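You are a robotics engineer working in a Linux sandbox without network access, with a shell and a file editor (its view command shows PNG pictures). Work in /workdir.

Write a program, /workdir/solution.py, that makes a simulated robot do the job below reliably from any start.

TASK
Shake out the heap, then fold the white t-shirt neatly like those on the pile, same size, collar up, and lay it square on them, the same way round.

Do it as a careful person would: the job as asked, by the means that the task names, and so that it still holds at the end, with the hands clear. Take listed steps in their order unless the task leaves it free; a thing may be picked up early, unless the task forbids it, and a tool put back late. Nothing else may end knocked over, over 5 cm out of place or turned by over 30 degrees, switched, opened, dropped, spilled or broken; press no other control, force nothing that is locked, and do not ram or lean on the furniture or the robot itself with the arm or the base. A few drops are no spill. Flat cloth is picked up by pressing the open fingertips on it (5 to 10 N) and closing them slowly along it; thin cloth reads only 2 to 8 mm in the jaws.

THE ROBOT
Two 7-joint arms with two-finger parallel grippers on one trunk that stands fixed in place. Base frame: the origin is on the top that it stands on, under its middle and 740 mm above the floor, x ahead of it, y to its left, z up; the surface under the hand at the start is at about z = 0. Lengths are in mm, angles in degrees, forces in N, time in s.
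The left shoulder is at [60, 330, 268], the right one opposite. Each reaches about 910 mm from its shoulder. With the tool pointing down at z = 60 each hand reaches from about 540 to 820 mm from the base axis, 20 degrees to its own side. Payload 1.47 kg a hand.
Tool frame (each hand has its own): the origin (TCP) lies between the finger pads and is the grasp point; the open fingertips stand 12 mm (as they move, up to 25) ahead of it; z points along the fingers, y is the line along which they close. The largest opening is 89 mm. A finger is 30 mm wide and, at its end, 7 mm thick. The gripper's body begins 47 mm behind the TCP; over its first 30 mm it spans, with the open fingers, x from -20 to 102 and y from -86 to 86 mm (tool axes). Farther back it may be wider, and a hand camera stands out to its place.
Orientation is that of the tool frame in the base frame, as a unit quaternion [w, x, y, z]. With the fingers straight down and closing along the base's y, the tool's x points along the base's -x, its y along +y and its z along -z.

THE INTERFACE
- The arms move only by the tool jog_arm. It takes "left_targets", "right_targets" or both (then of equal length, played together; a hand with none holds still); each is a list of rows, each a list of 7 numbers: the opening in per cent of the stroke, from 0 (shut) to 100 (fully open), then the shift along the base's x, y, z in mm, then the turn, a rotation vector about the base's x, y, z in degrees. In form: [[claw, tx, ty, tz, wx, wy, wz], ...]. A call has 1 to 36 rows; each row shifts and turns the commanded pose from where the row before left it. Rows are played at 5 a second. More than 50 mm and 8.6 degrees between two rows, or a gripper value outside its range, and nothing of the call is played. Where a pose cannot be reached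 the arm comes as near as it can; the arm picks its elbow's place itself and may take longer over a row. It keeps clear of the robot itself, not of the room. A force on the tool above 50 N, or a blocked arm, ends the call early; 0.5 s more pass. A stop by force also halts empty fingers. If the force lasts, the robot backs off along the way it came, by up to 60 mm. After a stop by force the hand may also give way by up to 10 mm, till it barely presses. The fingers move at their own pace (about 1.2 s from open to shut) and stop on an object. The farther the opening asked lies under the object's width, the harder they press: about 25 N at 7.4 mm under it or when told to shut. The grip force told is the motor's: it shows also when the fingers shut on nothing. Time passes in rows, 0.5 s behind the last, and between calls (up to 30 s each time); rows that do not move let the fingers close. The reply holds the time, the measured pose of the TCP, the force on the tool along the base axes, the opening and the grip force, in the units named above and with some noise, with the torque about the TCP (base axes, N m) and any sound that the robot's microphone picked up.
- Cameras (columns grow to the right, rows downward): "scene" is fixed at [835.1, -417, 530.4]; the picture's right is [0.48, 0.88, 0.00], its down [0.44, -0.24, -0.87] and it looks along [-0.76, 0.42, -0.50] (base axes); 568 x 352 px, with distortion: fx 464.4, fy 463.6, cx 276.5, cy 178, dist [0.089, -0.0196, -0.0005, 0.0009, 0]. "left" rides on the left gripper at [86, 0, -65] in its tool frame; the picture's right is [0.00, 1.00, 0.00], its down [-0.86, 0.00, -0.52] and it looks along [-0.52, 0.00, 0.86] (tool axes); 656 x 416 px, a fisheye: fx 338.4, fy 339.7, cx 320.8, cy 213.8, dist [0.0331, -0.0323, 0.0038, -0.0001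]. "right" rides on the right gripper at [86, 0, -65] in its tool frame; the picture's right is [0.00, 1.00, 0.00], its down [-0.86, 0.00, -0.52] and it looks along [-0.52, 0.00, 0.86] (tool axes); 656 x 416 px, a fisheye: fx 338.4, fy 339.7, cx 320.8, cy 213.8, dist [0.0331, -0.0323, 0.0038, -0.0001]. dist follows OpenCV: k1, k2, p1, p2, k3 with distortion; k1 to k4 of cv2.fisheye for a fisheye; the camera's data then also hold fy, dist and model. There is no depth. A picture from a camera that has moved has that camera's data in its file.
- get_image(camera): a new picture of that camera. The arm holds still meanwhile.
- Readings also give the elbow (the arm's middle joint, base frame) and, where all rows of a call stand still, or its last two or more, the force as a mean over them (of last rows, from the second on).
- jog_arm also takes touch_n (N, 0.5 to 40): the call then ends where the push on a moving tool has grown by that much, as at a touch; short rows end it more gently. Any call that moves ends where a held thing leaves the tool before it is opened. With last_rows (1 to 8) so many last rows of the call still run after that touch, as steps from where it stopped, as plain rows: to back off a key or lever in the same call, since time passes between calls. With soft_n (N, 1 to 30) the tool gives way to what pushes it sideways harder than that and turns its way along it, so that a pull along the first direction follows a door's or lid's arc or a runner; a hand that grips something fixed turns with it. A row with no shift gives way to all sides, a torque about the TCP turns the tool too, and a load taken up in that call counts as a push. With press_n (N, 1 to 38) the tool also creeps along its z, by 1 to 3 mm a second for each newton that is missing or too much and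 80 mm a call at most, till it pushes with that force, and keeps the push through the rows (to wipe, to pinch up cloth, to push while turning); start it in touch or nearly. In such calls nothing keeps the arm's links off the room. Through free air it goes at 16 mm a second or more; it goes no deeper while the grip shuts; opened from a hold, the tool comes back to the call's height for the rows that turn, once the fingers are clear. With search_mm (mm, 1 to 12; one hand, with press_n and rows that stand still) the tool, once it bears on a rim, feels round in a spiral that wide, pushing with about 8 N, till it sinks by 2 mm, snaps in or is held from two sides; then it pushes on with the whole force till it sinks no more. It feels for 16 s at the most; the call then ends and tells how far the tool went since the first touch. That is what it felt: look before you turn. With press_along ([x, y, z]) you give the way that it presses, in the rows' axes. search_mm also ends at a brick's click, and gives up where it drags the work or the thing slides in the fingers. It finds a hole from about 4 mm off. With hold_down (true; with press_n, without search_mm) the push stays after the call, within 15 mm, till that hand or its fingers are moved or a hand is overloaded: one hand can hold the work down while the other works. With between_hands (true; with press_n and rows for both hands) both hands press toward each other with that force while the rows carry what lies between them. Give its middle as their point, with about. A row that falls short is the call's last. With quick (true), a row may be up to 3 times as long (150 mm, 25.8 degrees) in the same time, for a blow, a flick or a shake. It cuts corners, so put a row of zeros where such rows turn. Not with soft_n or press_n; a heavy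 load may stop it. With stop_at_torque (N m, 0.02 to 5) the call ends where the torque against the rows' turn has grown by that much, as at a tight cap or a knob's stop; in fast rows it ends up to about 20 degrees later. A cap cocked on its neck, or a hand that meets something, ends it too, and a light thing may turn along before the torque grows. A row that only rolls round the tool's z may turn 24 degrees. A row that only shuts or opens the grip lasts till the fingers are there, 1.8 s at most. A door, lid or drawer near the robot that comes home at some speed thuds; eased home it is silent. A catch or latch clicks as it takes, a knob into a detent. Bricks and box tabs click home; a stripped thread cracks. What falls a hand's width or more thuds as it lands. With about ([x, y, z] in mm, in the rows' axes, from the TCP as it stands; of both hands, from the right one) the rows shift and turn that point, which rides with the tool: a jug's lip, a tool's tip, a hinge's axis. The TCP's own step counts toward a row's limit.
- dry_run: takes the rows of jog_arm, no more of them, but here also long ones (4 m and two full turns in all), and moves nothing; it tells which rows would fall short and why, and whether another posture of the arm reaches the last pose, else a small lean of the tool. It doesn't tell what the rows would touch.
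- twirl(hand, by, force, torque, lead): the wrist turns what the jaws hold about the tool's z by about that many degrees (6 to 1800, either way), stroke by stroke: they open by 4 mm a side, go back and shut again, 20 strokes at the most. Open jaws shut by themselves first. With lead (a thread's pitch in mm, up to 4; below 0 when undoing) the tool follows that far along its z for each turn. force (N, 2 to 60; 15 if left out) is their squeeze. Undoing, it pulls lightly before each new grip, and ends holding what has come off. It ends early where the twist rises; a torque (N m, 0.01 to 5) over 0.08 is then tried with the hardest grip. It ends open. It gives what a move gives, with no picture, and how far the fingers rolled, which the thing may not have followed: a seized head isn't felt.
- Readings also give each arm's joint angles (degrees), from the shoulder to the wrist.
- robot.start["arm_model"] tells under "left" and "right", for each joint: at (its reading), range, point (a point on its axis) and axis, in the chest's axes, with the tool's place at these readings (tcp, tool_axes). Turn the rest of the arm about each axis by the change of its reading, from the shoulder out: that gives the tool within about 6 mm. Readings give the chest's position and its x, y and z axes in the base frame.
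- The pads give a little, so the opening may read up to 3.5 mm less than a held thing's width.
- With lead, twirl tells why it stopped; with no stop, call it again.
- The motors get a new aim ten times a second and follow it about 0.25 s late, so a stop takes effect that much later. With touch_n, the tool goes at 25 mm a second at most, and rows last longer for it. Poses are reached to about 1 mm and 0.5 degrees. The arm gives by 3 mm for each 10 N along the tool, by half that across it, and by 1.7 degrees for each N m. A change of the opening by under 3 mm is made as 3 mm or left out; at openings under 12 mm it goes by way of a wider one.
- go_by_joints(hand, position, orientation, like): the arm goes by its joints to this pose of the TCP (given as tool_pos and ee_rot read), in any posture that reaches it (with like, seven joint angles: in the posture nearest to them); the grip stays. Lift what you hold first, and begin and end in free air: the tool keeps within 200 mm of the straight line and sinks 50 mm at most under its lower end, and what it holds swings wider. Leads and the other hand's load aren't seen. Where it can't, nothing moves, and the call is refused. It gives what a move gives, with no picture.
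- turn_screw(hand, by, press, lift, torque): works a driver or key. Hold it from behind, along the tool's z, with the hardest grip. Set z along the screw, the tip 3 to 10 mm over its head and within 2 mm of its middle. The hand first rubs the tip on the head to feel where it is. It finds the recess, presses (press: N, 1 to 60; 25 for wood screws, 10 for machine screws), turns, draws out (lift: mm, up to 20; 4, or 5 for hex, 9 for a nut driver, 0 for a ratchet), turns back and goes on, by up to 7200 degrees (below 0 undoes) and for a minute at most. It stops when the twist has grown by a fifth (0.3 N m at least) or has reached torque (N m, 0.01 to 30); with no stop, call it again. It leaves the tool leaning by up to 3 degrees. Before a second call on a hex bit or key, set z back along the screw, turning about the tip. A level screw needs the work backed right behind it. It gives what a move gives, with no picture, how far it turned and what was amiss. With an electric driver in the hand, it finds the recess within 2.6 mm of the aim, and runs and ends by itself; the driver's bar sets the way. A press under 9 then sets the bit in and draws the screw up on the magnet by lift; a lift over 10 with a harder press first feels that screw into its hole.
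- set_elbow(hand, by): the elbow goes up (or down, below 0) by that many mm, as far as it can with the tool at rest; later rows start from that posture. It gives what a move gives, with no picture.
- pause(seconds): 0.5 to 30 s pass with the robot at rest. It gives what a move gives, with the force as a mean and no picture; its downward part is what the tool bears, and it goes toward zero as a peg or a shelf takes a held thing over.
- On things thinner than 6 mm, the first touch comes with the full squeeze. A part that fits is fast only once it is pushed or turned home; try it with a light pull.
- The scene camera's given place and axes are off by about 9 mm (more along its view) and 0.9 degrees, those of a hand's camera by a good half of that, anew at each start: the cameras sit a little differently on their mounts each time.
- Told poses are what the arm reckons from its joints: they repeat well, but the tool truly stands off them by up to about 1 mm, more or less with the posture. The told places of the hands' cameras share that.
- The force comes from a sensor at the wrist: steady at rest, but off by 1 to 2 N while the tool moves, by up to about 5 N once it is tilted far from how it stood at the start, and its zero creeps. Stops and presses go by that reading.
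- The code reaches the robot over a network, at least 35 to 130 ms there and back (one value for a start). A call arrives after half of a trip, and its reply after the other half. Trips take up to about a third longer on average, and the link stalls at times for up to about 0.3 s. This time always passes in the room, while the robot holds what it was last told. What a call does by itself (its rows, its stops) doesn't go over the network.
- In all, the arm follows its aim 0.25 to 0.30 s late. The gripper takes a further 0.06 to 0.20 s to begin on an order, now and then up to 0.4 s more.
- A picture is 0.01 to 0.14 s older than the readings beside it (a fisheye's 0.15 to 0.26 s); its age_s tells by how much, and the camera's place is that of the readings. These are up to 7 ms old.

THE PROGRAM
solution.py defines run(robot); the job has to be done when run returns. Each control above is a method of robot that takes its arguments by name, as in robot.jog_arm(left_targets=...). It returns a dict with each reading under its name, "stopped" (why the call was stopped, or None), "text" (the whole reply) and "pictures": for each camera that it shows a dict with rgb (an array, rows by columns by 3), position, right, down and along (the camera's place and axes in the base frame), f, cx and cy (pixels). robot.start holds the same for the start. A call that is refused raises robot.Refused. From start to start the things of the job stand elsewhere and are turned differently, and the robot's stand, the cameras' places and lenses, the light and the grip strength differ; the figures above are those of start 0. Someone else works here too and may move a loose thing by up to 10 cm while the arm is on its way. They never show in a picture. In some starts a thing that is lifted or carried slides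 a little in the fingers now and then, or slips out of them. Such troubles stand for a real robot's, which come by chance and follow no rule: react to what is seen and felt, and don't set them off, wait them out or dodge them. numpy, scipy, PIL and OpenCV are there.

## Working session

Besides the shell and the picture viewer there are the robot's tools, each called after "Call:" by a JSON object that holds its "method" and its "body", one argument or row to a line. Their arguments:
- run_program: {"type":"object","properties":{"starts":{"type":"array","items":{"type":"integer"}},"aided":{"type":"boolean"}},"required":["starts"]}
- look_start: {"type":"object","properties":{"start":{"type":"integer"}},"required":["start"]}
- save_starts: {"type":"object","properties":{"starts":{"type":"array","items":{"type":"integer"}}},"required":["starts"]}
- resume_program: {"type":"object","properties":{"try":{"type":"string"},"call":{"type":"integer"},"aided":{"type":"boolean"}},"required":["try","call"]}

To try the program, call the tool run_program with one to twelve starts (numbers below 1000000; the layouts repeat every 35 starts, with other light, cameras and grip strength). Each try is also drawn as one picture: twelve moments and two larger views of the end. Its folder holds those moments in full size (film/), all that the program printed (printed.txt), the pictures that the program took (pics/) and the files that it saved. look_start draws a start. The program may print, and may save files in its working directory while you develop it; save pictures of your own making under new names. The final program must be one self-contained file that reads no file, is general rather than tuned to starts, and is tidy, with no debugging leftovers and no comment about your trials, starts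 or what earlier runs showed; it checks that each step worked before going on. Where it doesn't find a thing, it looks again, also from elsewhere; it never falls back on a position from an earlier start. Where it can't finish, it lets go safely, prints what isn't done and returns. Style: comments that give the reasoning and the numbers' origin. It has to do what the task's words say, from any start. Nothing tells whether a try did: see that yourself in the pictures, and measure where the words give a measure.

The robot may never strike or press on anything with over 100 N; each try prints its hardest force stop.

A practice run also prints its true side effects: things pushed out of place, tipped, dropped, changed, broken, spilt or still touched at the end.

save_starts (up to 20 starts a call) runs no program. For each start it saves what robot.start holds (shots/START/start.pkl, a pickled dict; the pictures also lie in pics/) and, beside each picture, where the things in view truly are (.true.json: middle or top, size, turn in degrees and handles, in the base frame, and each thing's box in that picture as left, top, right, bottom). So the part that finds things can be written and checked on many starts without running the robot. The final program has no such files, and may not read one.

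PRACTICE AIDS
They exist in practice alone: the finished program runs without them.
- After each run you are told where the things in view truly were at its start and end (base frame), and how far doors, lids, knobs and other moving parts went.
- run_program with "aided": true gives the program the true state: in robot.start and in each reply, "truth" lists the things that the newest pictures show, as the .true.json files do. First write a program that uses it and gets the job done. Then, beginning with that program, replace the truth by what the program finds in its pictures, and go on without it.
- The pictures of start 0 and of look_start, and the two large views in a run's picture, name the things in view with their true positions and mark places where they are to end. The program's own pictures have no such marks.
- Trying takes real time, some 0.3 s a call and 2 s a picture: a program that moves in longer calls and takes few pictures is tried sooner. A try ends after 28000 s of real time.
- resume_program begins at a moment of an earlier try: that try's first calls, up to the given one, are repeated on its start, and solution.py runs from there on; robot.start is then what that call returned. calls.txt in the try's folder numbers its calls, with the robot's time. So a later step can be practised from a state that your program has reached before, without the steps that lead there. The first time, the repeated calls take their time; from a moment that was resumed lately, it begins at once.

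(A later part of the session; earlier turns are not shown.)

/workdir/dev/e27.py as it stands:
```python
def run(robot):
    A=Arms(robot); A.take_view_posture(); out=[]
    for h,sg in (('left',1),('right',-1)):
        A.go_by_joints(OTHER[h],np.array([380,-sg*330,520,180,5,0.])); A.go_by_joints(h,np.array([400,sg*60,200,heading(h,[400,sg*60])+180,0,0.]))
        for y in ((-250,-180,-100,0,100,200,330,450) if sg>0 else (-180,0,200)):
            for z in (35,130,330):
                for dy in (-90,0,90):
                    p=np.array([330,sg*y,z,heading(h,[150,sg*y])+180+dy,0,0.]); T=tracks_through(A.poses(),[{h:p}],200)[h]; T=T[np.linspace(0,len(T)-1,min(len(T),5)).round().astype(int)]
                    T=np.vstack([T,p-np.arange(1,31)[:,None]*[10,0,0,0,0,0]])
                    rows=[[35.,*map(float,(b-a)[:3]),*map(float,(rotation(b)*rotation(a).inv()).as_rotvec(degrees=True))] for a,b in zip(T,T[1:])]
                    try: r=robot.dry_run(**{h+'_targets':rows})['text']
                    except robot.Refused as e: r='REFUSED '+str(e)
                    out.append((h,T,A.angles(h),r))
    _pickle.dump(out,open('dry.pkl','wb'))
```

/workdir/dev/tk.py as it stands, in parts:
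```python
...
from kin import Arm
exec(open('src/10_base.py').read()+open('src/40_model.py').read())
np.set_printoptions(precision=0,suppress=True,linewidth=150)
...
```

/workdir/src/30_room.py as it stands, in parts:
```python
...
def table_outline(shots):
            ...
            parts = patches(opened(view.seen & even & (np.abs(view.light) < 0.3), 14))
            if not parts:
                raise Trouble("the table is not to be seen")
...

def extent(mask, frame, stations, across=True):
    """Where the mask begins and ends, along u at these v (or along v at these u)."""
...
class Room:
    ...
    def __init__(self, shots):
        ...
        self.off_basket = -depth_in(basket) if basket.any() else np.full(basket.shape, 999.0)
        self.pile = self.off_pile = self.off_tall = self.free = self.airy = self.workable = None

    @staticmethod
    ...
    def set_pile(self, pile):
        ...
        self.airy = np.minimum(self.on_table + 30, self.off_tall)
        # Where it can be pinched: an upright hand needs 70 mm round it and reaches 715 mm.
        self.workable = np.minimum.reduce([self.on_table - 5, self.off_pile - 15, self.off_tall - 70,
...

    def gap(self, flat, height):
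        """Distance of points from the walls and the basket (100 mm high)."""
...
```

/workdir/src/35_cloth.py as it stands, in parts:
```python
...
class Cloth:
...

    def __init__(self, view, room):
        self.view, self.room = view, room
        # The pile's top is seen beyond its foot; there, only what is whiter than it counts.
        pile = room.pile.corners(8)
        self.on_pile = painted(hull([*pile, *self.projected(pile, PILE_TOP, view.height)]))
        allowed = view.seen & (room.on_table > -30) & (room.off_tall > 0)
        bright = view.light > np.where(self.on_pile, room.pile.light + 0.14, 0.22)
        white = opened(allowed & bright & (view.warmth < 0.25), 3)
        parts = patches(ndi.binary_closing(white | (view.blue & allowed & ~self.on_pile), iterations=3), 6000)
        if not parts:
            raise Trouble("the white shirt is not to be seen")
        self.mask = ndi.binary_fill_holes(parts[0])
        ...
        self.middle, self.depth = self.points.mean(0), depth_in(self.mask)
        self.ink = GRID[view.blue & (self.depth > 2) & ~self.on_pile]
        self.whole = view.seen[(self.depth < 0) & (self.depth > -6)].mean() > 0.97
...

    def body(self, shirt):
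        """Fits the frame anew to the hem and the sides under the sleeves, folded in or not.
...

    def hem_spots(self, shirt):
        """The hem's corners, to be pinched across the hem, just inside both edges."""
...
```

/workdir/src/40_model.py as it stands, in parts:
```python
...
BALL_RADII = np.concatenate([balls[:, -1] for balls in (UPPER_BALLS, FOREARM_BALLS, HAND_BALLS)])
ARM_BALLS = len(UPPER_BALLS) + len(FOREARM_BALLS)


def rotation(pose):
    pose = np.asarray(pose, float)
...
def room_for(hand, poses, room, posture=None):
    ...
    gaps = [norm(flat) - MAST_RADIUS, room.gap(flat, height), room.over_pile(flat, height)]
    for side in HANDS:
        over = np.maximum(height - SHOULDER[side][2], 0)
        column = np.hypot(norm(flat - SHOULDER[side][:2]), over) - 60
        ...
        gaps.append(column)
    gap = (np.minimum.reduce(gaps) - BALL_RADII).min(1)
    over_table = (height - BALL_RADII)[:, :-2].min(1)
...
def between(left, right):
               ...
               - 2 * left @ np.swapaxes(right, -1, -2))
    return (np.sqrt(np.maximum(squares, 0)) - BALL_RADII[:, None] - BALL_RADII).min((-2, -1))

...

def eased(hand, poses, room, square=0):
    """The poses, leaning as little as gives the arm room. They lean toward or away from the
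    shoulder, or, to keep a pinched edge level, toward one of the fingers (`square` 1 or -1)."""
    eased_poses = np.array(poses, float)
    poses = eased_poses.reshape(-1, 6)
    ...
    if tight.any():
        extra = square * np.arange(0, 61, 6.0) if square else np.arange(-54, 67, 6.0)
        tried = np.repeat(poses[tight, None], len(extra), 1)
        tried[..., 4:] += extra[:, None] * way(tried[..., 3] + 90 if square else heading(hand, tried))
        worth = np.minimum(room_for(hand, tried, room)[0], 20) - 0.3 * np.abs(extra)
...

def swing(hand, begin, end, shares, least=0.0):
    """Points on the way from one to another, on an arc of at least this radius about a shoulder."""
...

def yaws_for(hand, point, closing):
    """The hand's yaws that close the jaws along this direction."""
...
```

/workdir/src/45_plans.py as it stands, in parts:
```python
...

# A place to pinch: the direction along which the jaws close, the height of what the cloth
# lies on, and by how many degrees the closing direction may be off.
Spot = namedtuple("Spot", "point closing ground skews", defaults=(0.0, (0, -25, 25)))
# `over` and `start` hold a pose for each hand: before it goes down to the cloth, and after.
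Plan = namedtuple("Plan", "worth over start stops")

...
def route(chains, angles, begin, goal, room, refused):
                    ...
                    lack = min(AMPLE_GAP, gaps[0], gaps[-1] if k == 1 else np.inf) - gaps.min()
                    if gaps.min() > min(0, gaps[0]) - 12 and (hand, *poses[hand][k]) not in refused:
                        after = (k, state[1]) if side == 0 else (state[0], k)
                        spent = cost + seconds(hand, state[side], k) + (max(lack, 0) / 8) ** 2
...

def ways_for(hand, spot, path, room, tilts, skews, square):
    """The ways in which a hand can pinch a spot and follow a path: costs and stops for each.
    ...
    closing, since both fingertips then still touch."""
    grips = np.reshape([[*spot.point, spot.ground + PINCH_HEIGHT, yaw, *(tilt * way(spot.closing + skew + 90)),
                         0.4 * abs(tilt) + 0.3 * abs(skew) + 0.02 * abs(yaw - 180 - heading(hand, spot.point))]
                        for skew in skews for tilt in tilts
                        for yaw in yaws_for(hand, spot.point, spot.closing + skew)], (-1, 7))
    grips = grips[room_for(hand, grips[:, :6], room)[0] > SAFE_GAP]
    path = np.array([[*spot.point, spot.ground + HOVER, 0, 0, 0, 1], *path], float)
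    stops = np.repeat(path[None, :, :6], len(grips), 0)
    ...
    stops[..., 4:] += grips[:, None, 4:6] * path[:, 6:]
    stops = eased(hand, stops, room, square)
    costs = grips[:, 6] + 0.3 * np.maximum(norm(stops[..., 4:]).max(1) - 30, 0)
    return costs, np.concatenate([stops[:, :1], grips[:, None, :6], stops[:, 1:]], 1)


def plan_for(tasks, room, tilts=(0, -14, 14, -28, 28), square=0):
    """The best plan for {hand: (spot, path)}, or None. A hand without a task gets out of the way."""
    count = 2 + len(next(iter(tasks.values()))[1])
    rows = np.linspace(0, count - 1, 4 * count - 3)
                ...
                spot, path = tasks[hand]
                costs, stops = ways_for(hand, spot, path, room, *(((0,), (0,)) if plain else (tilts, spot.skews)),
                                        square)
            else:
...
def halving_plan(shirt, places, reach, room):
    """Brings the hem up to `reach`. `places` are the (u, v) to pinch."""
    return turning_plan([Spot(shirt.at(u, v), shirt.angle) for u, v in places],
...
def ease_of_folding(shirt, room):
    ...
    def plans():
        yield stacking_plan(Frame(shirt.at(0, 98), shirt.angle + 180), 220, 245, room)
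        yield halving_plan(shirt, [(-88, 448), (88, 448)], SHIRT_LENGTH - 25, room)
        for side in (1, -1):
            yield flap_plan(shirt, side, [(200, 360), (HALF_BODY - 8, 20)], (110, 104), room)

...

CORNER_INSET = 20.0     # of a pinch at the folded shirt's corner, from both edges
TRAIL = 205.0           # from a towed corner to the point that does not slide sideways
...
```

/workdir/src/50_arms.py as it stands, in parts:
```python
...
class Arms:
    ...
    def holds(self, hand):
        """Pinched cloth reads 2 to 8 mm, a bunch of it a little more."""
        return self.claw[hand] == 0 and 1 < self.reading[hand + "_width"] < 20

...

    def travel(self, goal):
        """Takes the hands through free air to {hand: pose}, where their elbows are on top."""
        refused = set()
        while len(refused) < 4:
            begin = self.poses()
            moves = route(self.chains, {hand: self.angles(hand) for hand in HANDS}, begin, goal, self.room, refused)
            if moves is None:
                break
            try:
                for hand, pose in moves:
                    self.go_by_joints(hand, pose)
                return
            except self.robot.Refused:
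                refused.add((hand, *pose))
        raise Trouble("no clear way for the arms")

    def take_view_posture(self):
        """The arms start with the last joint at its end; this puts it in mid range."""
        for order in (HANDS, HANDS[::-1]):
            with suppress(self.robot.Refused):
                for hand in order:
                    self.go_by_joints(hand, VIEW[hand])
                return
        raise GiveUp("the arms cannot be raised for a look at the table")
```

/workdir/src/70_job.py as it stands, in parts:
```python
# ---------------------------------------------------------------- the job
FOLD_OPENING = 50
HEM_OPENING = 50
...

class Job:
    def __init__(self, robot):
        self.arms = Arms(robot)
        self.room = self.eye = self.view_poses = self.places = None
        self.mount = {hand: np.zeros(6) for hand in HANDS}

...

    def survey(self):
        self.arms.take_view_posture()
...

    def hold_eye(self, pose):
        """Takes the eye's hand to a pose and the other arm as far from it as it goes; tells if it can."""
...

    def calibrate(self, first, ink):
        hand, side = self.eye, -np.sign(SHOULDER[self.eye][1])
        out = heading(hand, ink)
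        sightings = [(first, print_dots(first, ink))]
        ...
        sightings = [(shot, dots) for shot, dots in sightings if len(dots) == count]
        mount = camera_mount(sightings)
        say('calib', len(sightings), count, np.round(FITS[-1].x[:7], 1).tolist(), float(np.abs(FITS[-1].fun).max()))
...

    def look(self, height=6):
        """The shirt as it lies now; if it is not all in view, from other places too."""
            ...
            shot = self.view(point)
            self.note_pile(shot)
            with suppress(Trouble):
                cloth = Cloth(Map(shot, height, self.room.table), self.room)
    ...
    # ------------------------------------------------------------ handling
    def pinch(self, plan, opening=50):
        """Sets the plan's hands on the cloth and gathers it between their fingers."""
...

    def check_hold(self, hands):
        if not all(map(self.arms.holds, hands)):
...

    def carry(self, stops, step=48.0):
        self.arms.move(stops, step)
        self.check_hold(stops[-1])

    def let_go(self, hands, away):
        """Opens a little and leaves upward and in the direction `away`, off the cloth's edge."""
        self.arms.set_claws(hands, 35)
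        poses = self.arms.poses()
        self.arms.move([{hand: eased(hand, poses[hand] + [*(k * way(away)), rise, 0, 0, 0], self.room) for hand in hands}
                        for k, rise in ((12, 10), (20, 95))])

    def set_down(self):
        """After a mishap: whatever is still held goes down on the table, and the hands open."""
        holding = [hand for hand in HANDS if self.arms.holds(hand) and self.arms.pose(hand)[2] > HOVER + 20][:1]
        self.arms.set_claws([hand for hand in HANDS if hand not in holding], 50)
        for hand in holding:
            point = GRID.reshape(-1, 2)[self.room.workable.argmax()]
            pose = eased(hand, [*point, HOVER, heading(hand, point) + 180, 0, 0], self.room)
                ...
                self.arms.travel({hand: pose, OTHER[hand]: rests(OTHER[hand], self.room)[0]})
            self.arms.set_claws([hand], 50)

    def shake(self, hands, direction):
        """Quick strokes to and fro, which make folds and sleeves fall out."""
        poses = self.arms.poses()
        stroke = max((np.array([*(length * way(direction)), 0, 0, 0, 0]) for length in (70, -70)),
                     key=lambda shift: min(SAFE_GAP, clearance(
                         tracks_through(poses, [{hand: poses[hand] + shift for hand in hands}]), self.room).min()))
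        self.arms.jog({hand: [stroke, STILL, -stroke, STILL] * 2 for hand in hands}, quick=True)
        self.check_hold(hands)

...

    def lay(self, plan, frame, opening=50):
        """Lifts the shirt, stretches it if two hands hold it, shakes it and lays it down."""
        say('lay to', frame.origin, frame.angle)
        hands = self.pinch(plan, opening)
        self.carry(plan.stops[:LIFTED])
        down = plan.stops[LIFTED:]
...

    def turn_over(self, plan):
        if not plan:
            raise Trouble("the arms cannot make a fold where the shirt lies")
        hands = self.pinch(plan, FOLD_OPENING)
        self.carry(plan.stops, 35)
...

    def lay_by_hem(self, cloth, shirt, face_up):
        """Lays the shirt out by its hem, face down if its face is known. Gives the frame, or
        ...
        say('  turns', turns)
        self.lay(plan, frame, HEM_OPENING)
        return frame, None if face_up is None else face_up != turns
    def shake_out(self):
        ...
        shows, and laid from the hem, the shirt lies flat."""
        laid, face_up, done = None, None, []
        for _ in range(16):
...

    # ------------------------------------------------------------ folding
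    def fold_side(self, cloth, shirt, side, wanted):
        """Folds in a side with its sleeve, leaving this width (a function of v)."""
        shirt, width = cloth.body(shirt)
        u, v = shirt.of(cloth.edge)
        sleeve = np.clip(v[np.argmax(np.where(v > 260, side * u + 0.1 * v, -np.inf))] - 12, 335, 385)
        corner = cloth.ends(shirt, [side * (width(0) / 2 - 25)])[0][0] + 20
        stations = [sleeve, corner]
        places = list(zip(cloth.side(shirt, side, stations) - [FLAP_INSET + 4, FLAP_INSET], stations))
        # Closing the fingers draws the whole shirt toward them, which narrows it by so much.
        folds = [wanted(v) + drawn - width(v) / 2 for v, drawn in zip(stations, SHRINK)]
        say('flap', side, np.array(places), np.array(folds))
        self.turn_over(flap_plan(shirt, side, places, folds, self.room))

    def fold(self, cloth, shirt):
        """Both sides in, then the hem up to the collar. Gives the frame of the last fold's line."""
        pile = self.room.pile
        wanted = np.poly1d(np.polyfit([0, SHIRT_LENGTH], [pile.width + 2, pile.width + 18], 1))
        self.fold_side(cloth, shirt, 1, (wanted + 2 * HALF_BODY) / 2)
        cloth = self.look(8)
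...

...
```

View /workdir/out/a.png

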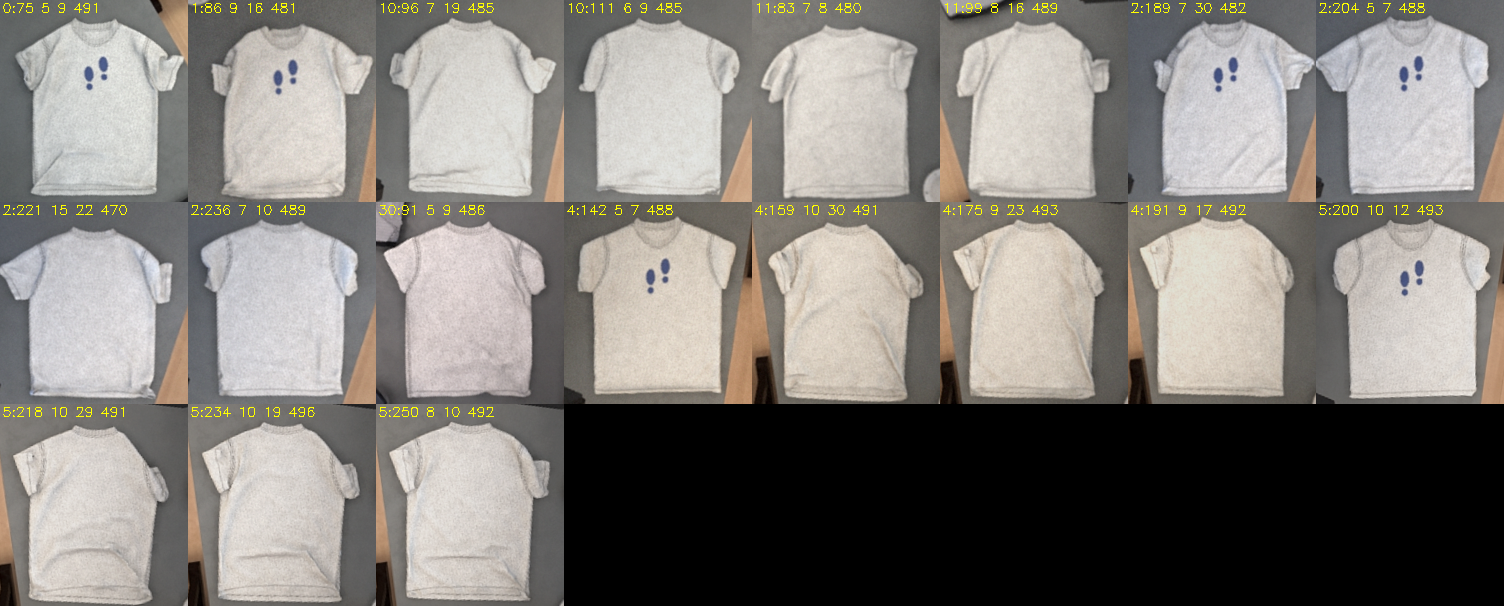

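```bash
cd /workdir && mkdir -p old/src_035 && cp src/*.py old/src_035/ && python3 - <<'E'
import re
def sub(f,a,b,cnt=1):
    s=open(f).read(); assert s.count(a)>=1,(f,a); open(f,'w').write(s.replace(a,b) if cnt==0 else s.replace(a,b,cnt))
def cut(f,a,b,new):
    s=open(f).read(); i=s.index(a); j=s.index(b,i) if b else len(s); open(f,'w').write(s[:i]+new+s[j:])
# ---- model
f='src/40_model.py'
cut(f,"    for side in HANDS:\n        over =","    gap = (np.minimum.reduce(gaps)",'''    # The columns that carry the arms, with the margins that the robot itself keeps from them.
    own = np.hypot(norm(flat - SHOULDER[hand][:2]), np.maximum(height - SHOULDER[hand][2], 0)) - 68
    own[:, :ARM_BALLS] = np.inf         # the arm grows out of this one
    other = np.hypot(norm(flat - SHOULDER[OTHER[hand]][:2]), np.maximum(height - 380, 0))
    gaps += [own, other - np.interp(height, [100, 220], [68, 108])]
''')
sub(f,"ARM_BALLS = len(UPPER_BALLS) + len(FOREARM_BALLS)\n","""ARM_BALLS = len(UPPER_BALLS) + len(FOREARM_BALLS)
# How far apart the balls of the two arms must stay; the robot keeps wider of an upper arm.
BALLS_APART = np.add.outer(*[BALL_RADII + 30 * (np.arange(len(BALL_RADII)) < 2)] * 2)
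""")
sub(f,"- BALL_RADII[:, None] - BALL_RADII).min((-2, -1))","- BALLS_APART).min((-2, -1))")
# ---- room
f='src/30_room.py'
sub(f,"        self.pile = self.off_pile = self.off_tall = self.free = self.airy = self.workable = None\n",
"""        self.off_pile = np.full(basket.shape, 999.0)
        self.pile = self.off_tall = self.free = self.airy = self.workable = None
        self.shunned = []       # poses at which a move or a pinch has failed
""")
cut(f,"        # Where it can be pinched","    def gap(",'''        # Where it can be pinched: an upright hand needs 70 mm round it, 100 mm next to a
        # shoulder, and reaches 715 mm.
        nearer = np.minimum(*reach)
        self.workable = np.minimum.reduce([self.on_table - 5, self.off_pile - 15, self.off_tall - 70,
                                           nearer - 165, 715 - nearer, GRID[..., 0] - 60])

''')
sub(f,"def extent(mask,",'''def pile_under(view, white, pile):
    """The pile's frame where the white shirt covers most of it: the nearest to the known one
    that takes in all the grey that shows, and nothing of the table."""
    near = view.seen & (depth_in(white) < -6) & (norm(GRID - pile.frame.origin) < 300)
    grey = GRID[opened(near & (np.abs(view.light - pile.light) < 0.09) & (view.warmth < 0.12), 4)]
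    bare = GRID[opened(near & (view.light < pile.light / 3), 4)]

    def moved(values):
        return Frame(pile.frame.origin + values[:2], pile.frame.angle + values[2])

    def misfit(values):
        out = [np.maximum(np.abs(u) - pile.width / 2, np.abs(v) - pile.length / 2)
               for u, v in map(moved(values).of, (grey, bare))]
        return np.concatenate([np.maximum(out[0] - 3, 0), np.maximum(-out[1] - 3, 0), values * [1, 1, 3]])

    return moved(least_squares(misfit, np.zeros(3), loss="soft_l1", f_scale=5).x)


def extent(mask,''')
# ---- cloth
f='src/35_cloth.py'
sub(f,'''    def __init__(self, view, room):
        self.view, self.room = view, room''','''    def __init__(self, view, room, stacked=False):
        self.view, self.room = view, room''')
cut(f,"        self.on_pile = painted","        if not parts:",'''        on_pile = painted(hull([*pile, *self.projected(pile, PILE_TOP, view.height)]))
        allowed = view.seen & (room.on_table > -30) & (room.off_tall > 0)
        bright = view.light > np.where(on_pile | stacked, room.pile.light + 0.14, 0.22)
        white = opened(allowed & bright & (view.warmth < 0.25), 3)
        blue = view.blue & allowed & (stacked | ~on_pile)
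        parts = patches(ndi.binary_closing(white | blue, iterations=3), 6000)
''')
sub(f,"GRID[view.blue & (self.depth > 2) & ~self.on_pile]","GRID[blue & (self.depth > 2)]")
cut(f,"    def body(self, shirt):","    def hem_spots(",'''    def along_sides(self, shirt, sides, last):
        """The frame, turned and shifted to the mean line of these sides from the hem up to
        v = `last`; and how far they stray from that line, as rows of u."""
        stations = np.arange(25, last, 15.0)
        for _ in range(3):
            edges = np.array([side * self.side(shirt, side, stations) for side in sides])
            met = np.isfinite(edges).all(0)
            if met.sum() < 8:
                raise Trouble("the shirt is not where it was left")
            slope, shift = np.polyfit(stations[met], edges.mean(0)[met], 1)
            start = np.nanmedian(self.ends(shirt, shift - 100 * np.mean(sides) + np.arange(-60, 61, 10))[0])
            shirt = Frame(shirt.at(shift + slope * start, start), shirt.angle + np.degrees(np.arctan(slope)))
        return shirt, edges

    def neck(self, shirt):
        """The point midway between the collar's tips, which stand out from the shoulders."""
        u, v = shirt.of(self.edge)
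        tips = [np.argmax(np.where(np.abs(side * u - 55) < 42, v + 0.2 * side * u, -np.inf)) for side in (1, -1)]
        return self.edge[tips].mean(0)

    def lies_flat(self, shirt):
        """Whether hem, sides and neck lie where a spread shirt has them, and the shoulders as
        far out as they will show; sleeves may lie as they like, since they are folded in."""
        half = np.vstack([np.linspace(*pair, 8) for pair in (
            ([10, 0], [160, 0]), ([HALF_BODY, 15], [HALF_BODY, 255]), ([110, 454], HALF_SHIRT[-1]))])
        off = np.abs(sample(self.depth, shirt.at(half[:, 0] * [[1], [-1]], half[:, 1])))
        say('   flat?', float(np.percentile(off, 90)), float(off.max()), float(shirt.of(self.edge)[1].max()))
        return np.percentile(off, 90) < 13 and off.max() < 20 and shirt.of(self.edge)[1].max() < SHIRT_LENGTH + 22

''')
open(f,'a').write('''

class Folded:
    """The measures of the folded shirt. Its frame lies at its middle, with v toward the collar."""

    def __init__(self, cloth, angle):
        self.cloth = cloth
        self.frame, self.width, self.length = squared(cloth.mask, Frame(cloth.middle, angle))
        u, v = self.frame.of(cloth.edge)
        self.sticking_out = max(np.abs(u).max() - self.width / 2, np.abs(v).max() - self.length / 2)
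        self.filled = len(cloth.points) * CELL ** 2 / (np.ptp(u) * np.ptp(v))
        self.collar_off = abs(self.frame.of(cloth.neck(self.frame))[0])

    def faults(self, pile):
        """What keeps it from being folded neatly, like the pile's shirts."""
        say('  folded', self.frame.origin, self.frame.angle, self.width, self.length, 'out', self.sticking_out, 'fill', self.filled, 'collar', self.collar_off, 'ink', len(self.cloth.ink))
        checks = {"its size is off": max(abs(self.width - pile.width), abs(self.length - pile.length)) < 24,
                  "something sticks out": self.sticking_out < 17,
                  "it is not square": self.filled > 0.82,
                  "its front is not on top": len(self.cloth.ink) > 150,
                  "its collar is not in the middle": self.collar_off < 25}
        return [fault for fault, fine in checks.items() if not fine]

    def off_edges(self, pile):
        """How far it is from the pile's four edges, at the worst."""
        u, v = pile.frame.of(self.cloth.edge)
        off = np.array([u.max(), -u.min(), v.max(), -v.min()]) - np.repeat([pile.width, pile.length], 2) / 2
        say('  off', off, 'turn', wrap(self.frame.angle - pile.frame.angle), np.array(pile.frame.of(self.frame.origin)))
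        return np.abs(off).max()
''')
# ---- plans
f='src/45_plans.py'
cut(f,"# A place to pinch:","# `over` and","""# A place to pinch: the direction along which the jaws close, the height of what the cloth
# lies on, by how many degrees the closing direction may be off, and by how many the hand
# leans so that the finger on that side is the lower one.
Spot = namedtuple("Spot", "point closing ground skews dip", defaults=(0.0, (0, -25, 25), 0))
""")
sub(f,"""                    if gaps.min() > min(0, gaps[0]) - 12 and (hand, *poses[hand][k]) not in refused:
""","""                    ends = np.append(poses[hand][state[side]], poses[hand][k])
                    if gaps.min() > min(0, gaps[0]) - 12 and all(norm(ends - other) > 10 for other in refused):
""")
cut(f,"    grips = np.reshape([[*spot.point","    grips = grips[room_for",'''    grips = np.reshape([[*spot.point, spot.ground + PINCH_HEIGHT, yaw,
                         *Frame([0, 0], spot.closing + skew).at(tilt, -spot.dip),
                         0.4 * abs(tilt) + 0.3 * abs(skew) + 0.02 * abs(yaw - 180 - heading(hand, spot.point))]
                        for skew in skews for tilt in tilts
                        for yaw in yaws_for(hand, spot.point, spot.closing + skew)], (-1, 7))
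''')
cut(f,"    return costs, np.concatenate([stops[:, :1]","\n\ndef plan_for",'''    stops = np.concatenate([stops[:, :1], grips[:, None, :6], stops[:, 1:]], 1)
    for pose in room.shunned:
        costs = costs + 20 * (norm(stops - pose).min(1) < 20)
    return costs, stops
''')
sub(f,'''def plan_for(tasks, room, tilts=(0, -14, 14, -28, 28), square=0):''','''def plan_for(tasks, room, tilts=(0, -14, 14, -28, 28)):''')
sub(f,'''ways_for(hand, spot, path, room, *(((0,), (0,)) if plain else (tilts, spot.skews)),
                                        square)''','''ways_for(hand, spot, path, room, *(((0,), (0,)) if plain else (tilts, spot.skews)))''')
sub(f,"def ways_for(hand, spot, path, room, tilts, skews, square):","def ways_for(hand, spot, path, room, tilts, skews):")
sub(f,"eased(hand, stops, room, square)","eased(hand, stops, room)")
sub(f,'''"""Brings the hem up to `reach`. `places` are the (u, v) to pinch."""''','''"""Folds the collar's half over. `places` are the (u, v) to pinch; they land at `reach` - v."""''')
sub(f,"Frame(shirt.at(0, 98), shirt.angle + 180), 220, 245, room)","Frame(shirt.at(0, 98), shirt.angle + 180), 215, 248, room)")
sub(f,"(110, 104), room)","(110, 118), room)")
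cut(f,"CORNER_INSET = 20.0",None,'''TRAIL = 165.0       # from the towing hand to the point of the shirt that does not slide sideways
# A place to tow the folded shirt by: its (u, v), the direction of the pull, the hand's dip,
# and how much cloth from behind it the pinch takes in.
Lead = namedtuple("Lead", "place direction dip gathered")


def leads(width, length):
    """The places where one pinch gets both halves: the corners of the fold, and the sides.

    At a side the outer finger comes down beside the shirt, onto what it lies on. The sleeves
    put the weight toward the fold, so the pinch goes there too."""
    for side in (1, -1):
        corner = np.array([side * (width / 2 - 20), 20 - length / 2])
        yield Lead(corner, angle_of(corner[::-1]), 0, 18)
        yield Lead(np.array([side * (width / 2 - 11), -12]), 90 * side, 20, -3)


def lead_spot(lead, frame, ground):
    return Spot(frame.at(*lead.place), frame.angle + lead.direction, ground + 4 + 0.4 * lead.dip,
                (0,) if lead.dip else (0, -20, 20, -40, 40), lead.dip)


def towing_tracks(begin, lead, size, room):
    """Ways to tow the folded shirt from a frame onto the pile, the gentlest first.

    It follows like a trailer, whose axle is led along a Bezier curve and then straight on,
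    so that it climbs the pile evenly. Gives for each way its cost, the hand's points and the
    shirt's turn so far."""
    end = room.pile.frame
    ahead = way([begin.angle + lead.direction, end.angle + lead.direction])
    axles = np.array([begin.at(*lead.place), end.at(*lead.place) - lead.gathered * ahead[1]]) - TRAIL * ahead
    rim = (np.array(list(product((-0.5, 0, 0.5), repeat=2))) * size - lead.place).T
    t = np.linspace(0, 1, 61)[:, None]
    found = []
    for first, last, straight in product((15, 40, 80, 140, 220, 320), (15, 40, 80, 140, 220), (280, 220, 160, 100)):
        entry = axles[1] - straight * ahead[1]
        knots = np.array([axles[0], axles[0] + first * ahead[0], entry - last * ahead[1], entry])
        curve = np.hstack([(1 - t) ** 3, 3 * t * (1 - t) ** 2, 3 * t * t * (1 - t), t ** 3]) @ knots
        tangents = np.hstack([(1 - t) ** 2, 2 * t * (1 - t), t * t]) @ np.diff(knots, axis=0)
        angles = np.unwrap(angle_of(np.vstack([tangents, [ahead[1]] * 8])), period=360)
        points = np.vstack([curve, np.linspace(entry, axles[1], 9)[1:]]) + TRAIL * way(angles)
        steps = np.diff(points, axis=0)
        askew = np.abs(wrap(angle_of(steps) - angles[1:]))
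        if askew.max() > 72:        # pulled more sideways than that, the cloth folds over
            continue
        turned = angles[:, None] - lead.direction
        swept = points[:, None] + rim[0][:, None] * way(turned + 90) + rim[1][:, None] * way(turned)
        tall = sample(room.off_tall, swept).min(1)
        spare = min(tall.min(), sample(room.on_table, swept).min() + 60, AMPLE_GAP)
        if spare > min(0, tall[0] - 5, tall[-1] - 5):
            # Turning shears the cloth, and against the pile's side it would push the pile.
            rubbing = 1 + 8 * (sample(room.off_pile, swept[1:]).min(1) < 0)
            run = np.append(0, np.cumsum(norm(steps)))
            even = np.linspace(0, run[-1], 3 + int(run[-1] / 45))
            found.append((norm(steps) @ (rubbing * (askew / 45) ** 2) / 50 - 0.4 * spare + (280 - straight) / 60,
                          np.column_stack([np.interp(even, run, k) for k in points.T]),
                          np.interp(even, run, angles) - angles[0]))
    return sorted(found, key=lambda track: track[0])


def stacking_plan(frame, width, length, room):
    """Tows the folded shirt onto the pile, which only one hand reaches.

    Lifted clear by one hand it would crumple. Towed, it stays taut and slopes up to the hand,
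    so it slides over the pile's edge if the hand is high there."""
    plans = []
    for lead in leads(width, length):
        spot = lead_spot(lead, frame, 0)
        for cost, points, turns in towing_tracks(frame, lead, (width, length), room)[:3]:
            run = np.append(0, np.cumsum(norm(np.diff(points, axis=0))))
            heights = np.minimum.reduce([50 + 1.2 * run, np.interp(run[-1] - run, [0, 25, 70, 140], [86, 110, 145, 170]),
                                         np.interp(sample(room.off_pile, points), [0, 55, 135, 215], [170, 160, 110, 62])])
            path = [[*point, height, turn, *(-lead.dip * way(spot.closing + turn)), 0]
                    for point, height, turn in zip(points, heights, turns)]
            plan = plan_for({room.pile.hand: (spot, path[1:])}, room, (0, -14, 14))
            if plan:
                plans.append(plan._replace(worth=plan.worth - cost))
                break
    return best_of(plans)


def nudging_plan(folded, room):
    """Pulls the shirt, as it lies on the pile, by the part that lags most behind its place."""
    pile, options = room.pile.frame, []
    for lead in leads(folded.width, folded.length):
        spot = lead_spot(lead, folded.frame, PILE_TOP)
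        # The outline shows where that part truly is; the shirt may be sheared.
        if lead.dip:
            side = int(np.sign(lead.direction))
            bulge = (folded.cloth.side(folded.frame, side, [lead.place[1]])[0] - folded.width / 2) * way(spot.closing)
        else:
            corner = np.sign(lead.place) * [folded.width / 2 - 3, folded.length / 2 - 3]
            bulge = folded.cloth.farthest(spot.closing) - folded.frame.at(*corner)
        spot = spot._replace(point=spot.point + bulge)
        move = pile.at(*lead.place) - spot.point
        options.append((move @ way(spot.closing) + 0.3 * norm(move), lead, spot, move))
    turn = wrap(pile.angle - folded.frame.angle)
    for lag, lead, spot, move in sorted(options, key=lambda option: -option[0]):
        end = spot.point + move - lead.gathered * way(spot.closing)
        path = [[*spot.point, 86, 0, 0, 0, 1], [*((spot.point + end) / 2), 86 + 0.3 * norm(move), turn / 2, 0, 0, 1],
                [*end, 86, turn, 0, 0, 1]]
        plan = lag > 8 and plan_for({room.pile.hand: (spot, path)}, room)
        say('  nudge', lead.direction, lag, move, bool(plan))
        if plan:
            return plan, spot.closing + turn
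    return None
''')
# ---- eased without `square`
f='src/40_model.py'
cut(f,"def eased(","    eased_poses =",'''def eased(hand, poses, room):
    """The poses, leaning toward or away from the shoulder as little as gives the arm room."""
''')
sub(f,"square * np.arange(0, 61, 6.0) if square else np.arange(-54, 67, 6.0)","np.arange(-54, 67, 6.0)")
sub(f,"way(tried[..., 3] + 90 if square else heading(hand, tried))","way(heading(hand, tried))")
cut(f,"def swing(","def yaws_for(","")
# ---- arms
f='src/50_arms.py'
cut(f,"    def travel(","    def take_view_posture(",'''    def travel(self, goal):
        """Takes the hands through free air to {hand: pose}, where their elbows are on top."""
        refused = []
        for attempt in range(6):
            moves = route(self.chains, {hand: self.angles(hand) for hand in HANDS}, self.poses(), goal,
                          self.room, refused)
            try:
                for hand, pose in moves or []:
                    self.go_by_joints(hand, pose)
                if moves is not None:
                    return
            except self.robot.Refused:
                refused.append(np.append(self.pose(hand), pose))
            if moves is None or attempt % 2:
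                self.back_off()
        raise Trouble("no clear way for the arms")

    def back_off(self):
        """Shifts each hand a little, level or upward, to where its arm has the most room."""
        shifts = np.array([[*(80 * way(a)), rise, 0, 0, 0] for a in range(0, 360, 30) for rise in (0, 60)])
        for hand in HANDS:
            poses = self.poses()
            ends = poses[hand] + shifts
            gaps = [clearance({**{other: pose[None] for other, pose in poses.items()},
                               hand: np.linspace(poses[hand], end, 4)}, self.room) for end in ends]
            best = np.argmax([gap[1:].min() + gap[-1] for gap in gaps])
            if gaps[best][0] < min(gaps[best][-1], 60):
                with suppress(Trouble):
                    self.move([{hand: ends[best]}])

    def rise(self, hands):
        """Takes those of the hands that are low straight up, clear of the cloth."""
        low = {hand: pose for hand, pose in self.poses().items() if hand in hands and pose[2] < HOVER + 20}
        if low:
            self.move([{hand: eased(hand, [*pose[:2], max(pose[2] + 60, HOVER), *pose[3:]], self.room)
                        for hand, pose in low.items()}])

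''')
E
grep -h " pinch<" runs/027_start11/log.txt runs/031_start11/log.txt runs/025_start11/log.txt runs/028_start11/log.txt | cut -c1-150 | grep "w[0-9]\.[0-9]"; grep -n "swing(" src/*.py; cat src/50_arms.py | grep -n "def "
```

```text
6 [31] t=299 pinch<grab L[420,329,330,262,-6,-40] w31.5 F[-1,0,0] e1 R[502,6,33,206,0,1] w8.4 F[-1,2,7] e3 
6 [193] t=300 pinch<grab L[420,330,330,262,-6,-40] w31.5 F[-1,1,0] e1 R[347,158,33,80,0,1] w5.7 F[1,1,7] e2 
12:    def __init__(self, robot):
17:    def call(self, control, **arguments):
22:    def pose(self, hand):
26:    def poses(self):
29:    def angles(self, hand):
32:    def force(self, hand):
35:    def holds(self, hand):
39:    def picture(self, hand):
42:    def jog(self, steps, **options):
52:    def set_claws(self, hands, claw, **options):
56:    def move(self, stops, step=48.0):
82:    def postures(self, tracks):
85:    def reset_elbows(self, tracks, wanted):
87:        def lack(postures):
99:    def go_by_joints(self, hand, pose, third=0.0):
106:    def travel(self, goal):
123:    def back_off(self):
136:    def rise(self, hands):
143:    def take_view_posture(self):
```

```bash
cd /workdir && python3 - <<'E'
def sub(f,a,b,cnt=1):
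    s=open(f).read(); assert s.count(a)>=1,(f,a); open(f,'w').write(s.replace(a,b) if cnt==0 else s.replace(a,b,cnt))
def cut(f,a,b,new):
    s=open(f).read(); i=s.index(a); j=s.index(b,i) if b else len(s); open(f,'w').write(s[:i]+new+s[j:])
sub('src/45_plans.py',"            return plan, spot.closing + turn\n","            return plan\n")
f='src/70_job.py'
cut(f,"FOLD_OPENING = 50","\n\nclass Job",'''PATIENCE = 1000.0       # s; until then, a result that is not neat is done over
''')
sub(f,"        self.room = self.eye = self.view_poses = self.places = None\n","        self.room = self.eye = self.places = None\n")
cut(f,"    def survey(self):","    def hold_eye(",'''    def pile_in(self, shot):
        return find_pile(Map(shot, PILE_TOP, self.room.table), self.room.table)

    def views(self, *places):
        """Shots from those of the places (arguments of `view`) that the arm can get to."""
        for place in places:
            with suppress(Trouble):
                yield self.view(*place)

    def survey(self):
        """Finds the table, what stands on it and round it, and the true place of one hand's camera."""
        self.arms.take_view_posture()
        shots = {hand: self.shot(hand) for hand in HANDS}
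        self.room = self.arms.room = Room(list(shots.values()))
        pile = self.pile_in(shots["left"]) or self.pile_in(shots["right"])
        for self.eye in HANDS:
            y = SHOULDER[self.eye][1]
            pile = pile or next(filter(None, map(self.pile_in, self.views([[330, y]], [[400, y / 2], 520]))), None)
        if not pile:
            raise GiveUp("the pile is not to be seen")
        self.room.set_pile(pile)
        # The hand nearer to the pile will take the shirt there, and its camera does the looking.
        self.eye = pile.hand
        if not self.calibrate(shots[self.eye]):
            self.calibrate(self.look_at_pile())
        # Leaning back, the camera sees the table's rear edge.
        back = list(islice(self.views([[330, 0], 500, -8], [[360, SHOULDER[self.eye][1] / 3], 500, -8]), 1))
        shot = self.view([300, 0])
        self.room = self.arms.room = Room([shot, *back, shots[self.eye].remounted(self.mount[self.eye])])
        self.room.set_pile(self.pile_in(shot) or pile)

''')
cut(f,"    def calibrate(self, first, ink):","        out = heading",'''    def calibrate(self, first):
        """Fits the eye's mount to the pile's print, seen in this shot and more; tells if it could."""
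        hand, side = self.eye, -np.sign(SHOULDER[self.eye][1])
        ink = (self.pile_in(first) or self.room.pile).ink
''')
cut(f,"        mount = camera_mount(sightings)","    def look(self",'''        mount = camera_mount(sightings) if count > 1 and len(sightings) > 2 else None
        say('calib', len(sightings), count, FITS and np.round(FITS[-1].x[:7], 1).tolist(), FITS and float(np.abs(FITS[-1].fun).max()))
        if mount is not None:
            self.mount[hand] = mount
        return mount is not None

    def note_pile(self, shot, least=0.0):
        """Updates the pile's place, if the shot shows it bare and at least this far from the known one."""
        known, pile = self.room.pile, self.pile_in(shot)
        if pile and abs(pile.light - known.light) < 0.12 and abs(pile.width / known.width - 1) < 0.05 \\
                and abs(pile.length / known.length - 1) < 0.05:
            moved = norm(pile.corners() - known.corners()).max()
            if moved >= least:
                self.room.set_pile(pile)
            if moved > 20:
                self.places = None

''')
sub(f,"            self.note_pile(shot)\n","            self.note_pile(shot, 12)\n")
cut(f,"    def pinch(self, plan","    def check_hold(",'''    def pinch(self, plan, opening=50, least=1.0):
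        """Sets the plan's hands on the cloth and gathers at least this much (mm) between their fingers."""
        hands = list(plan.start)
        say('  pinch', float(plan.worth), *[(h[0], np.round(p).astype(int).tolist()) for h, p in plan.start.items()])
        try:
            self.arms.travel(plan.over)
            self.arms.set_claws(hands, opening)
            self.arms.move([plan.start])
            press = dict(press_n=7, press_along=[0, 0, -1])
            self.arms.jog({hand: [STILL] * 7 for hand in hands}, **press)
            self.arms.set_claws(hands, 0, **press)
            if not all(self.arms.holds(hand, least) for hand in hands):
                self.arms.set_claws(hands, 35)
                self.arms.rise(hands)
                raise Missed("a pinch took no cloth")
        except Trouble:
            self.room.shunned += plan.start.values()
            raise
        return hands

''')
cut(f,"    def carry(self","    def set_down(",'''    def carry(self, stops, step=48.0):
        try:
            self.arms.move(stops, step)
        except Trouble:
            if all(map(self.arms.holds, stops[-1])):        # not a slip, so the way is at fault
                self.room.shunned += stops[-1].values()
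            raise
        self.check_hold(stops[-1])

    def let_go(self, hands, away, way_out=((12, 10), (20, 95))):
        """Opens a little and leaves in the direction `away`, off the cloth's edge, by (run, rise)."""
        self.arms.set_claws(hands, 35)
        poses = self.arms.poses()
        self.arms.move([{hand: eased(hand, poses[hand] + [*(run * way(away)), rise, 0, 0, 0], self.room)
                         for hand in hands} for run, rise in way_out])

''')
sub(f,"""            self.arms.set_claws([hand], 50)

    def shake(""","""            self.arms.set_claws([hand], 50)
        with suppress(Trouble):
            self.arms.rise(HANDS)

    def insist(self, faults):
        \"\"\"Starts over for any fault, as long as there is time for that.\"\"\"
        if faults and self.arms.reading["time"] < PATIENCE:
            raise Trouble(", ".join(faults))

    def shake(""")
sub(f,"    def lay(self, plan, frame, opening=50):","    def lay(self, plan, frame):")
sub(f,"        hands = self.pinch(plan, opening)\n","        hands = self.pinch(plan)\n")
sub(f,"self.lay(plan, frame, HEM_OPENING)","self.lay(plan, frame)")
sub(f,"    def turn_over(self, plan):","    def turn_over(self, plan, opening):")
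sub(f,"self.pinch(plan, FOLD_OPENING)","self.pinch(plan, opening)")
cut(f,"        laid, face_up, done = None, None, []","    # ------------------------------------------------------------ folding",'''        laid, face_up, done, misses = None, None, [], 0
        while len(done) < 16 and misses < 6:
            cloth = self.look()
            shirt, likeness = find_hem(cloth)
            say('state', float(likeness), done)
            if likeness > 0.86 and cloth.lies_flat(shirt):
                face_up = len(cloth.ink) > 40
                if not face_up and self.can_fold(shirt):
                    return shirt
            try:
                step, frame = "hem", None
                if likeness > 0.86 and done[-4:] != ["hem"] * 4:
                    frame, face_up = self.lay_by_hem(cloth, shirt, face_up)
                if not frame:
                    face_up = None
                    step, frame = self.unfold(cloth, laid, done, misses)
                laid, misses = frame, 0
                done.append(step)
            except Missed:
                misses += 1
        raise Trouble("the shirt does not come to lie flat")

    def unfold(self, cloth, laid, done, misses):
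        """Spreads the shirt or draws it out, as the last laying allows; gives which, and the frame."""
        tips = []
        if laid:
            tips.append(cloth.farthest(laid.angle + 180))
            ends = [cloth.farthest(laid.angle + turn) for turn in ((0,) if done[-1] == "draw" else (70, -70))]
            other = max(ends, key=lambda end: norm(end - tips[0]))
            say('  tips', float(norm(tips[0] - other)))
            corners = done[-1] != "draw" or norm(tips[0] - other) > 480 or done[-3:] == ["draw"] * 3
            if corners and "draw" in done[-6:] and done[-3:] != ["spread"] * 3 and misses < 2:
                frame = self.spread(cloth, [tips[0], other])
                if frame:
                    return "spread", frame
        tips += cloth.tips()
        skipped = misses // 2 % len(tips)
        return "draw", self.draw_out(cloth, tips[skipped:] + tips[:skipped])

''')
sub(f,'''    def lay_by_hem(self, cloth, shirt, face_up):''','''    def can_fold(self, shirt):
        """Whether the shirt lies nearly as well for what follows as in the best place."""
        self.places = self.places or folding_places(self.room)
        if not self.places:
            raise GiveUp("there is no room to fold the shirt")
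        ease = ease_of_folding(shirt, self.room)
        say('  ease', float(ease), 'best', float(self.places[0][0]))
        return ease > self.places[0][0] - 45

    def lay_by_hem(self, cloth, shirt, face_up):''')
cut(f,"    # ------------------------------------------------------------ folding",None,'''    # ------------------------------------------------------------ folding
    def persist(self, step, shirt, height):
        """Looks and does a step, again if a pinch takes nothing; someone may have moved the shirt."""
        for _ in range(3):
            with suppress(Missed):
                return step(self.look(height), shirt)
        raise Trouble("the fingers get no hold of the shirt")

    def half_width(self):
        """Of the shirt with its sides folded in; the last fold and the tow widen it by 10 mm."""
        return (self.room.pile.width - 10) / 2

    def fold_side(self, cloth, shirt, side, line):
        """Folds in a side with its sleeve, about the line |u| = `line`."""
        u, v = shirt.of(cloth.edge)
        sleeve = np.clip(v[np.argmax(np.where(v > 260, side * u + 0.1 * v, -np.inf))] - 12, 335, 385)
        corner = cloth.ends(shirt, side * (cloth.side(shirt, side, [40]) - 25))[0][0] + 20
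        places = list(zip(cloth.side(shirt, side, [sleeve, corner]) - [10, 6], [sleeve, corner]))
        say('flap', side, np.array(places), line)
        # Closing the fingers draws the whole shirt toward them, by 7 mm at the sleeve and 16 at the hem.
        self.turn_over(flap_plan(shirt, side, places, line + np.array([7, 16]), self.room), 50)
        return shirt

    def fold_first_side(self, cloth, shirt):
        hem = cloth.along_sides(shirt, (1, -1), 250)[0]
        return self.fold_side(cloth, Frame(hem.origin, angle_of(cloth.neck(hem) - hem.origin)), 1, self.half_width())

    def fold_second_side(self, cloth, shirt):
        """Parallel to the first; where that is off, width and collar share the error."""
        edge, strays = cloth.along_sides(shirt, (1,), 430)
        shirt = Frame(edge.at(-self.half_width(), 0), edge.angle)
        neck = shirt.of(cloth.neck(shirt))[0]
        say('one flap: stray', float(np.ptp(strays)), 'neck', float(neck), 'other side', cloth.side(shirt, -1, [40, 240]))
        if np.ptp(strays) > 25 or abs(neck) > 25 or not abs(cloth.side(shirt, -1, [40])[0] - HALF_BODY) < 35:
            raise Trouble("the first side is not folded in straight")
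        return self.fold_side(cloth, shirt, -1, self.half_width() - neck / 2)

    def fold_collar(self, cloth, shirt):
        """Turns the collar's half over onto the hem's, which brings the front to the top."""
        pile = self.room.pile
        shirt, edges = cloth.along_sides(shirt, (1, -1), 430)
        widths, (neck, length) = edges[0] - edges[1], shirt.of(cloth.neck(shirt))
        say('strip', widths[::3], 'neck', float(neck), 'len', float(length))
        if widths.max() > pile.width + 45 or abs(length - SHIRT_LENGTH) > 35:
            raise Trouble("the second side is not folded in")
        if widths.max() > pile.width + 20 or np.median(widths) < pile.width - 30 or abs(neck) > 20:
            self.insist(["the sides are not folded in evenly"])
        across = edges[:, -1] + [-17, 17]
        places = list(zip(across, cloth.ends(shirt, across)[1] - 12))
        # The bend takes up 8 mm of the upper half, and the tow shortens it by a few more.
        self.turn_over(halving_plan(shirt, places, 2 * (length - pile.length - 12), self.room), 60)
        return Frame(shirt.at(0, 98), shirt.angle + 180)

    # ------------------------------------------------------------ stacking
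    def tow(self, plan):
        """Only the upper half in the jaws reads under 4.5 mm; towed by that, the shirt would unfold."""
        hands = self.pinch(plan, 70, 4.5)
        self.carry(plan.stops, 45)
        # On its way out the inner finger strokes the pinch's pleat flat.
        self.let_go(hands, angle_of(plan.stops[-1][self.eye][:2] - self.room.pile.frame.origin),
                    ((8, 4), (45, 6), (50, 90)))

    def stack(self, cloth, frame):
        folded = Folded(cloth, frame.angle)
        self.insist(folded.faults(self.room.pile))
        self.note_pile(self.look_at_pile())
        plan = stacking_plan(folded.frame, folded.width, folded.length, self.room)
        if not plan:
            raise Trouble("the arm cannot take the shirt to the pile")
        self.tow(plan)

    def square_up(self):
        """Looks at the shirt on the pile and pulls it into place; gives what is still amiss."""
        pile = self.room.pile
        for pulls_left in (3, 2, 1, 0):
            shot = self.look_at_pile()
            under, cloth = (Cloth(Map(shot, PILE_TOP + rise, self.room.table), self.room, True) for rise in (0, 14))
            say('pile was', pile.frame.origin, pile.frame.angle)
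            pile.frame = pile_under(under.view, under.mask, pile)
            say('pile now', pile.frame.origin, pile.frame.angle)
            self.room.set_pile(pile)
            folded = Folded(cloth, pile.frame.angle)
            faults, off = folded.faults(pile), folded.off_edges(pile)
            plan = pulls_left and (faults or off > 17) and nudging_plan(folded, self.room)
            if not plan:
                break
            with suppress(Missed):
                self.tow(plan)
        return faults + ["it does not lie square on the pile"] * int(off > 24)

    def attempt(self):
        """The whole job, from any state of the shirt; gives what is still amiss."""
        shirt = self.shake_out()
        # Each step checks the one before; the outline lies higher with each fold.
        for step, height in ((self.fold_first_side, 6), (self.fold_second_side, 8), (self.fold_collar, 10),
                             (self.stack, 16)):
            shirt = self.persist(step, shirt, height)
        faults = self.square_up()
        self.insist(faults)
        return faults
''')
f='src/50_arms.py'
sub(f,'def holds(self, hand):','def holds(self, hand, least=1.0):')
sub(f,'and 1 < self.reading','and least < self.reading')
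open('src/80_run.py','w').write('''

def run(robot):
    job = Job(robot)
    try:
        job.survey()
        for attempts_left in range(9, -1, -1):
            try:
                faults = job.attempt()
                print("Not done well: " + ", ".join(faults) if faults else "The shirt lies folded on the pile.")
                return
            except (Trouble, robot.Refused, ValueError) as trouble:      # ValueError: a fit to an outline failed
                if not attempts_left or job.arms.reading["time"] > PATIENCE + 300:
                    raise GiveUp(trouble) from None
                print(f"Starting over: {trouble}")
                say('TROUBLE', __import__('traceback').format_exc()[-500:])
                job.set_down()
    except (GiveUp, Trouble, robot.Refused) as reason:
        say('STOP', __import__('traceback').format_exc()[-500:])
        if job.room and job.room.pile:
            with suppress(Trouble, robot.Refused):
                job.set_down()
        print(f"Not done: the shirt is not folded on the pile ({reason}).")
''')
E
cat > dev/t8.py <<'E'
# folding places per layout
import sys,time; sys.path.insert(0,'dev')
from fake import *
from rooms import room_of
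for s in map(int,sys.argv[1:]):
    R=room_of(s); t=time.time(); P=S.folding_places(R); print(s,'pile',R.pile.frame.origin.round(),round(R.pile.frame.angle),f'cpu {time.time()-t:.0f}',len(P))
    for w,F,sides in P[:5]:
        sh=S.Frame(F.origin,F.angle+180); pl=S.stacking_plan(S.Frame(sh.at(0,98),F.angle),215,248,R); h=R.pile.hand
        print('   ',round(w),F.origin,F.angle,sides,'tow',round(pl.worth),'side' if pl.start[h][2]>50 else 'corner','turn',round(pl.stops[-1][h][3]-pl.start[h][3]),'len',len(pl.stops)*45)
E
export OMP_NUM_THREADS=1 OPENBLAS_NUM_THREADS=1; (python3 dev/t8.py 0 1 2 4 5 6 > out/p1.txt 2>&1 &) ; python3 dev/t8.py 10 22 27 28 30 33 > out/p2.txt 2>&1; sleep 5; cat out/p1.txt out/p2.txt
```

```text
10 pile [ 403. -409.] -155 cpu 14 4
    11 [ 272. -180.] 250.0 [-1] tow 17 side turn -45 len 495
    -10 [112.  -4.] 180.0 [-1] tow 23 side turn 25 len 540
    -12 [112.  28.] 180.0 [-1] tow 24 side turn 25 len 540
    -29 [112.  12.] 210.0 [-1] tow 30 side turn -5 len 585
22 pile [ 340. -319.] 183 cpu 5 0
27 pile [327. 452.] -47 cpu 8 9
    6 [ 240. -148.] 230.0 [-1] tow 26 corner turn 83 len 720
    1 [560. 124.] 20.0 [1] tow 16 corner turn -67 len 585
    -2 [ 336. -164.] 270.0 [-1] tow 31 corner turn 43 len 630
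    -3 [144. -20.] 200.0 [-1] tow 20 corner turn 113 len 765
    -5 [ 304. -196.] 270.0 [-1] tow 33 corner turn 43 len 630
28 pile [340. 422.] -52 cpu 7 9
    1 [560. 124.] 20.0 [1] tow 9 corner turn -72 len 585
    1 [ 224. -164.] 230.0 [-1] tow 25 corner turn 78 len 675
    -5 [ 304. -196.] 270.0 [-1] tow 32 corner turn 38 len 630
    -14 [ 272. -164.] 240.0 [-1] tow 23 corner turn 68 len 675
    -17 [ 288. -196.] 260.0 [-1] tow 30 corner turn 48 len 630
30 pile [332. 432.] -45 cpu 7 7
    0 [560. 124.] 20.0 [1] tow 14 corner turn -65 len 495
    -1 [ 224. -164.] 230.0 [-1] tow 26 corner turn 85 len 720
    -5 [ 304. -196.] 270.0 [-1] tow 32 corner turn 45 len 630
    -12 [ 336. -164.] 270.0 [-1] tow 32 corner turn 45 len 585
    -15 [ 272. -164.] 240.0 [-1] tow 27 corner turn 75 len 675
33 pile [ 477. -546.] 192 cpu 16 18
    24 [ 256. -244.] 240.0 [-1] tow 25 side turn -48 len 585
    21 [ 256. -212.] 240.0 [-1] tow 27 side turn -48 len 585
    21 [ 432. -212.] 280.0 [-1] tow 12 side turn -88 len 675
    19 [ 304. -228.] 250.0 [-1] tow 26 side turn -58 len 585
    19 [ 432. -244.] 280.0 [1, -1] tow 9 side turn -88 len 630
```

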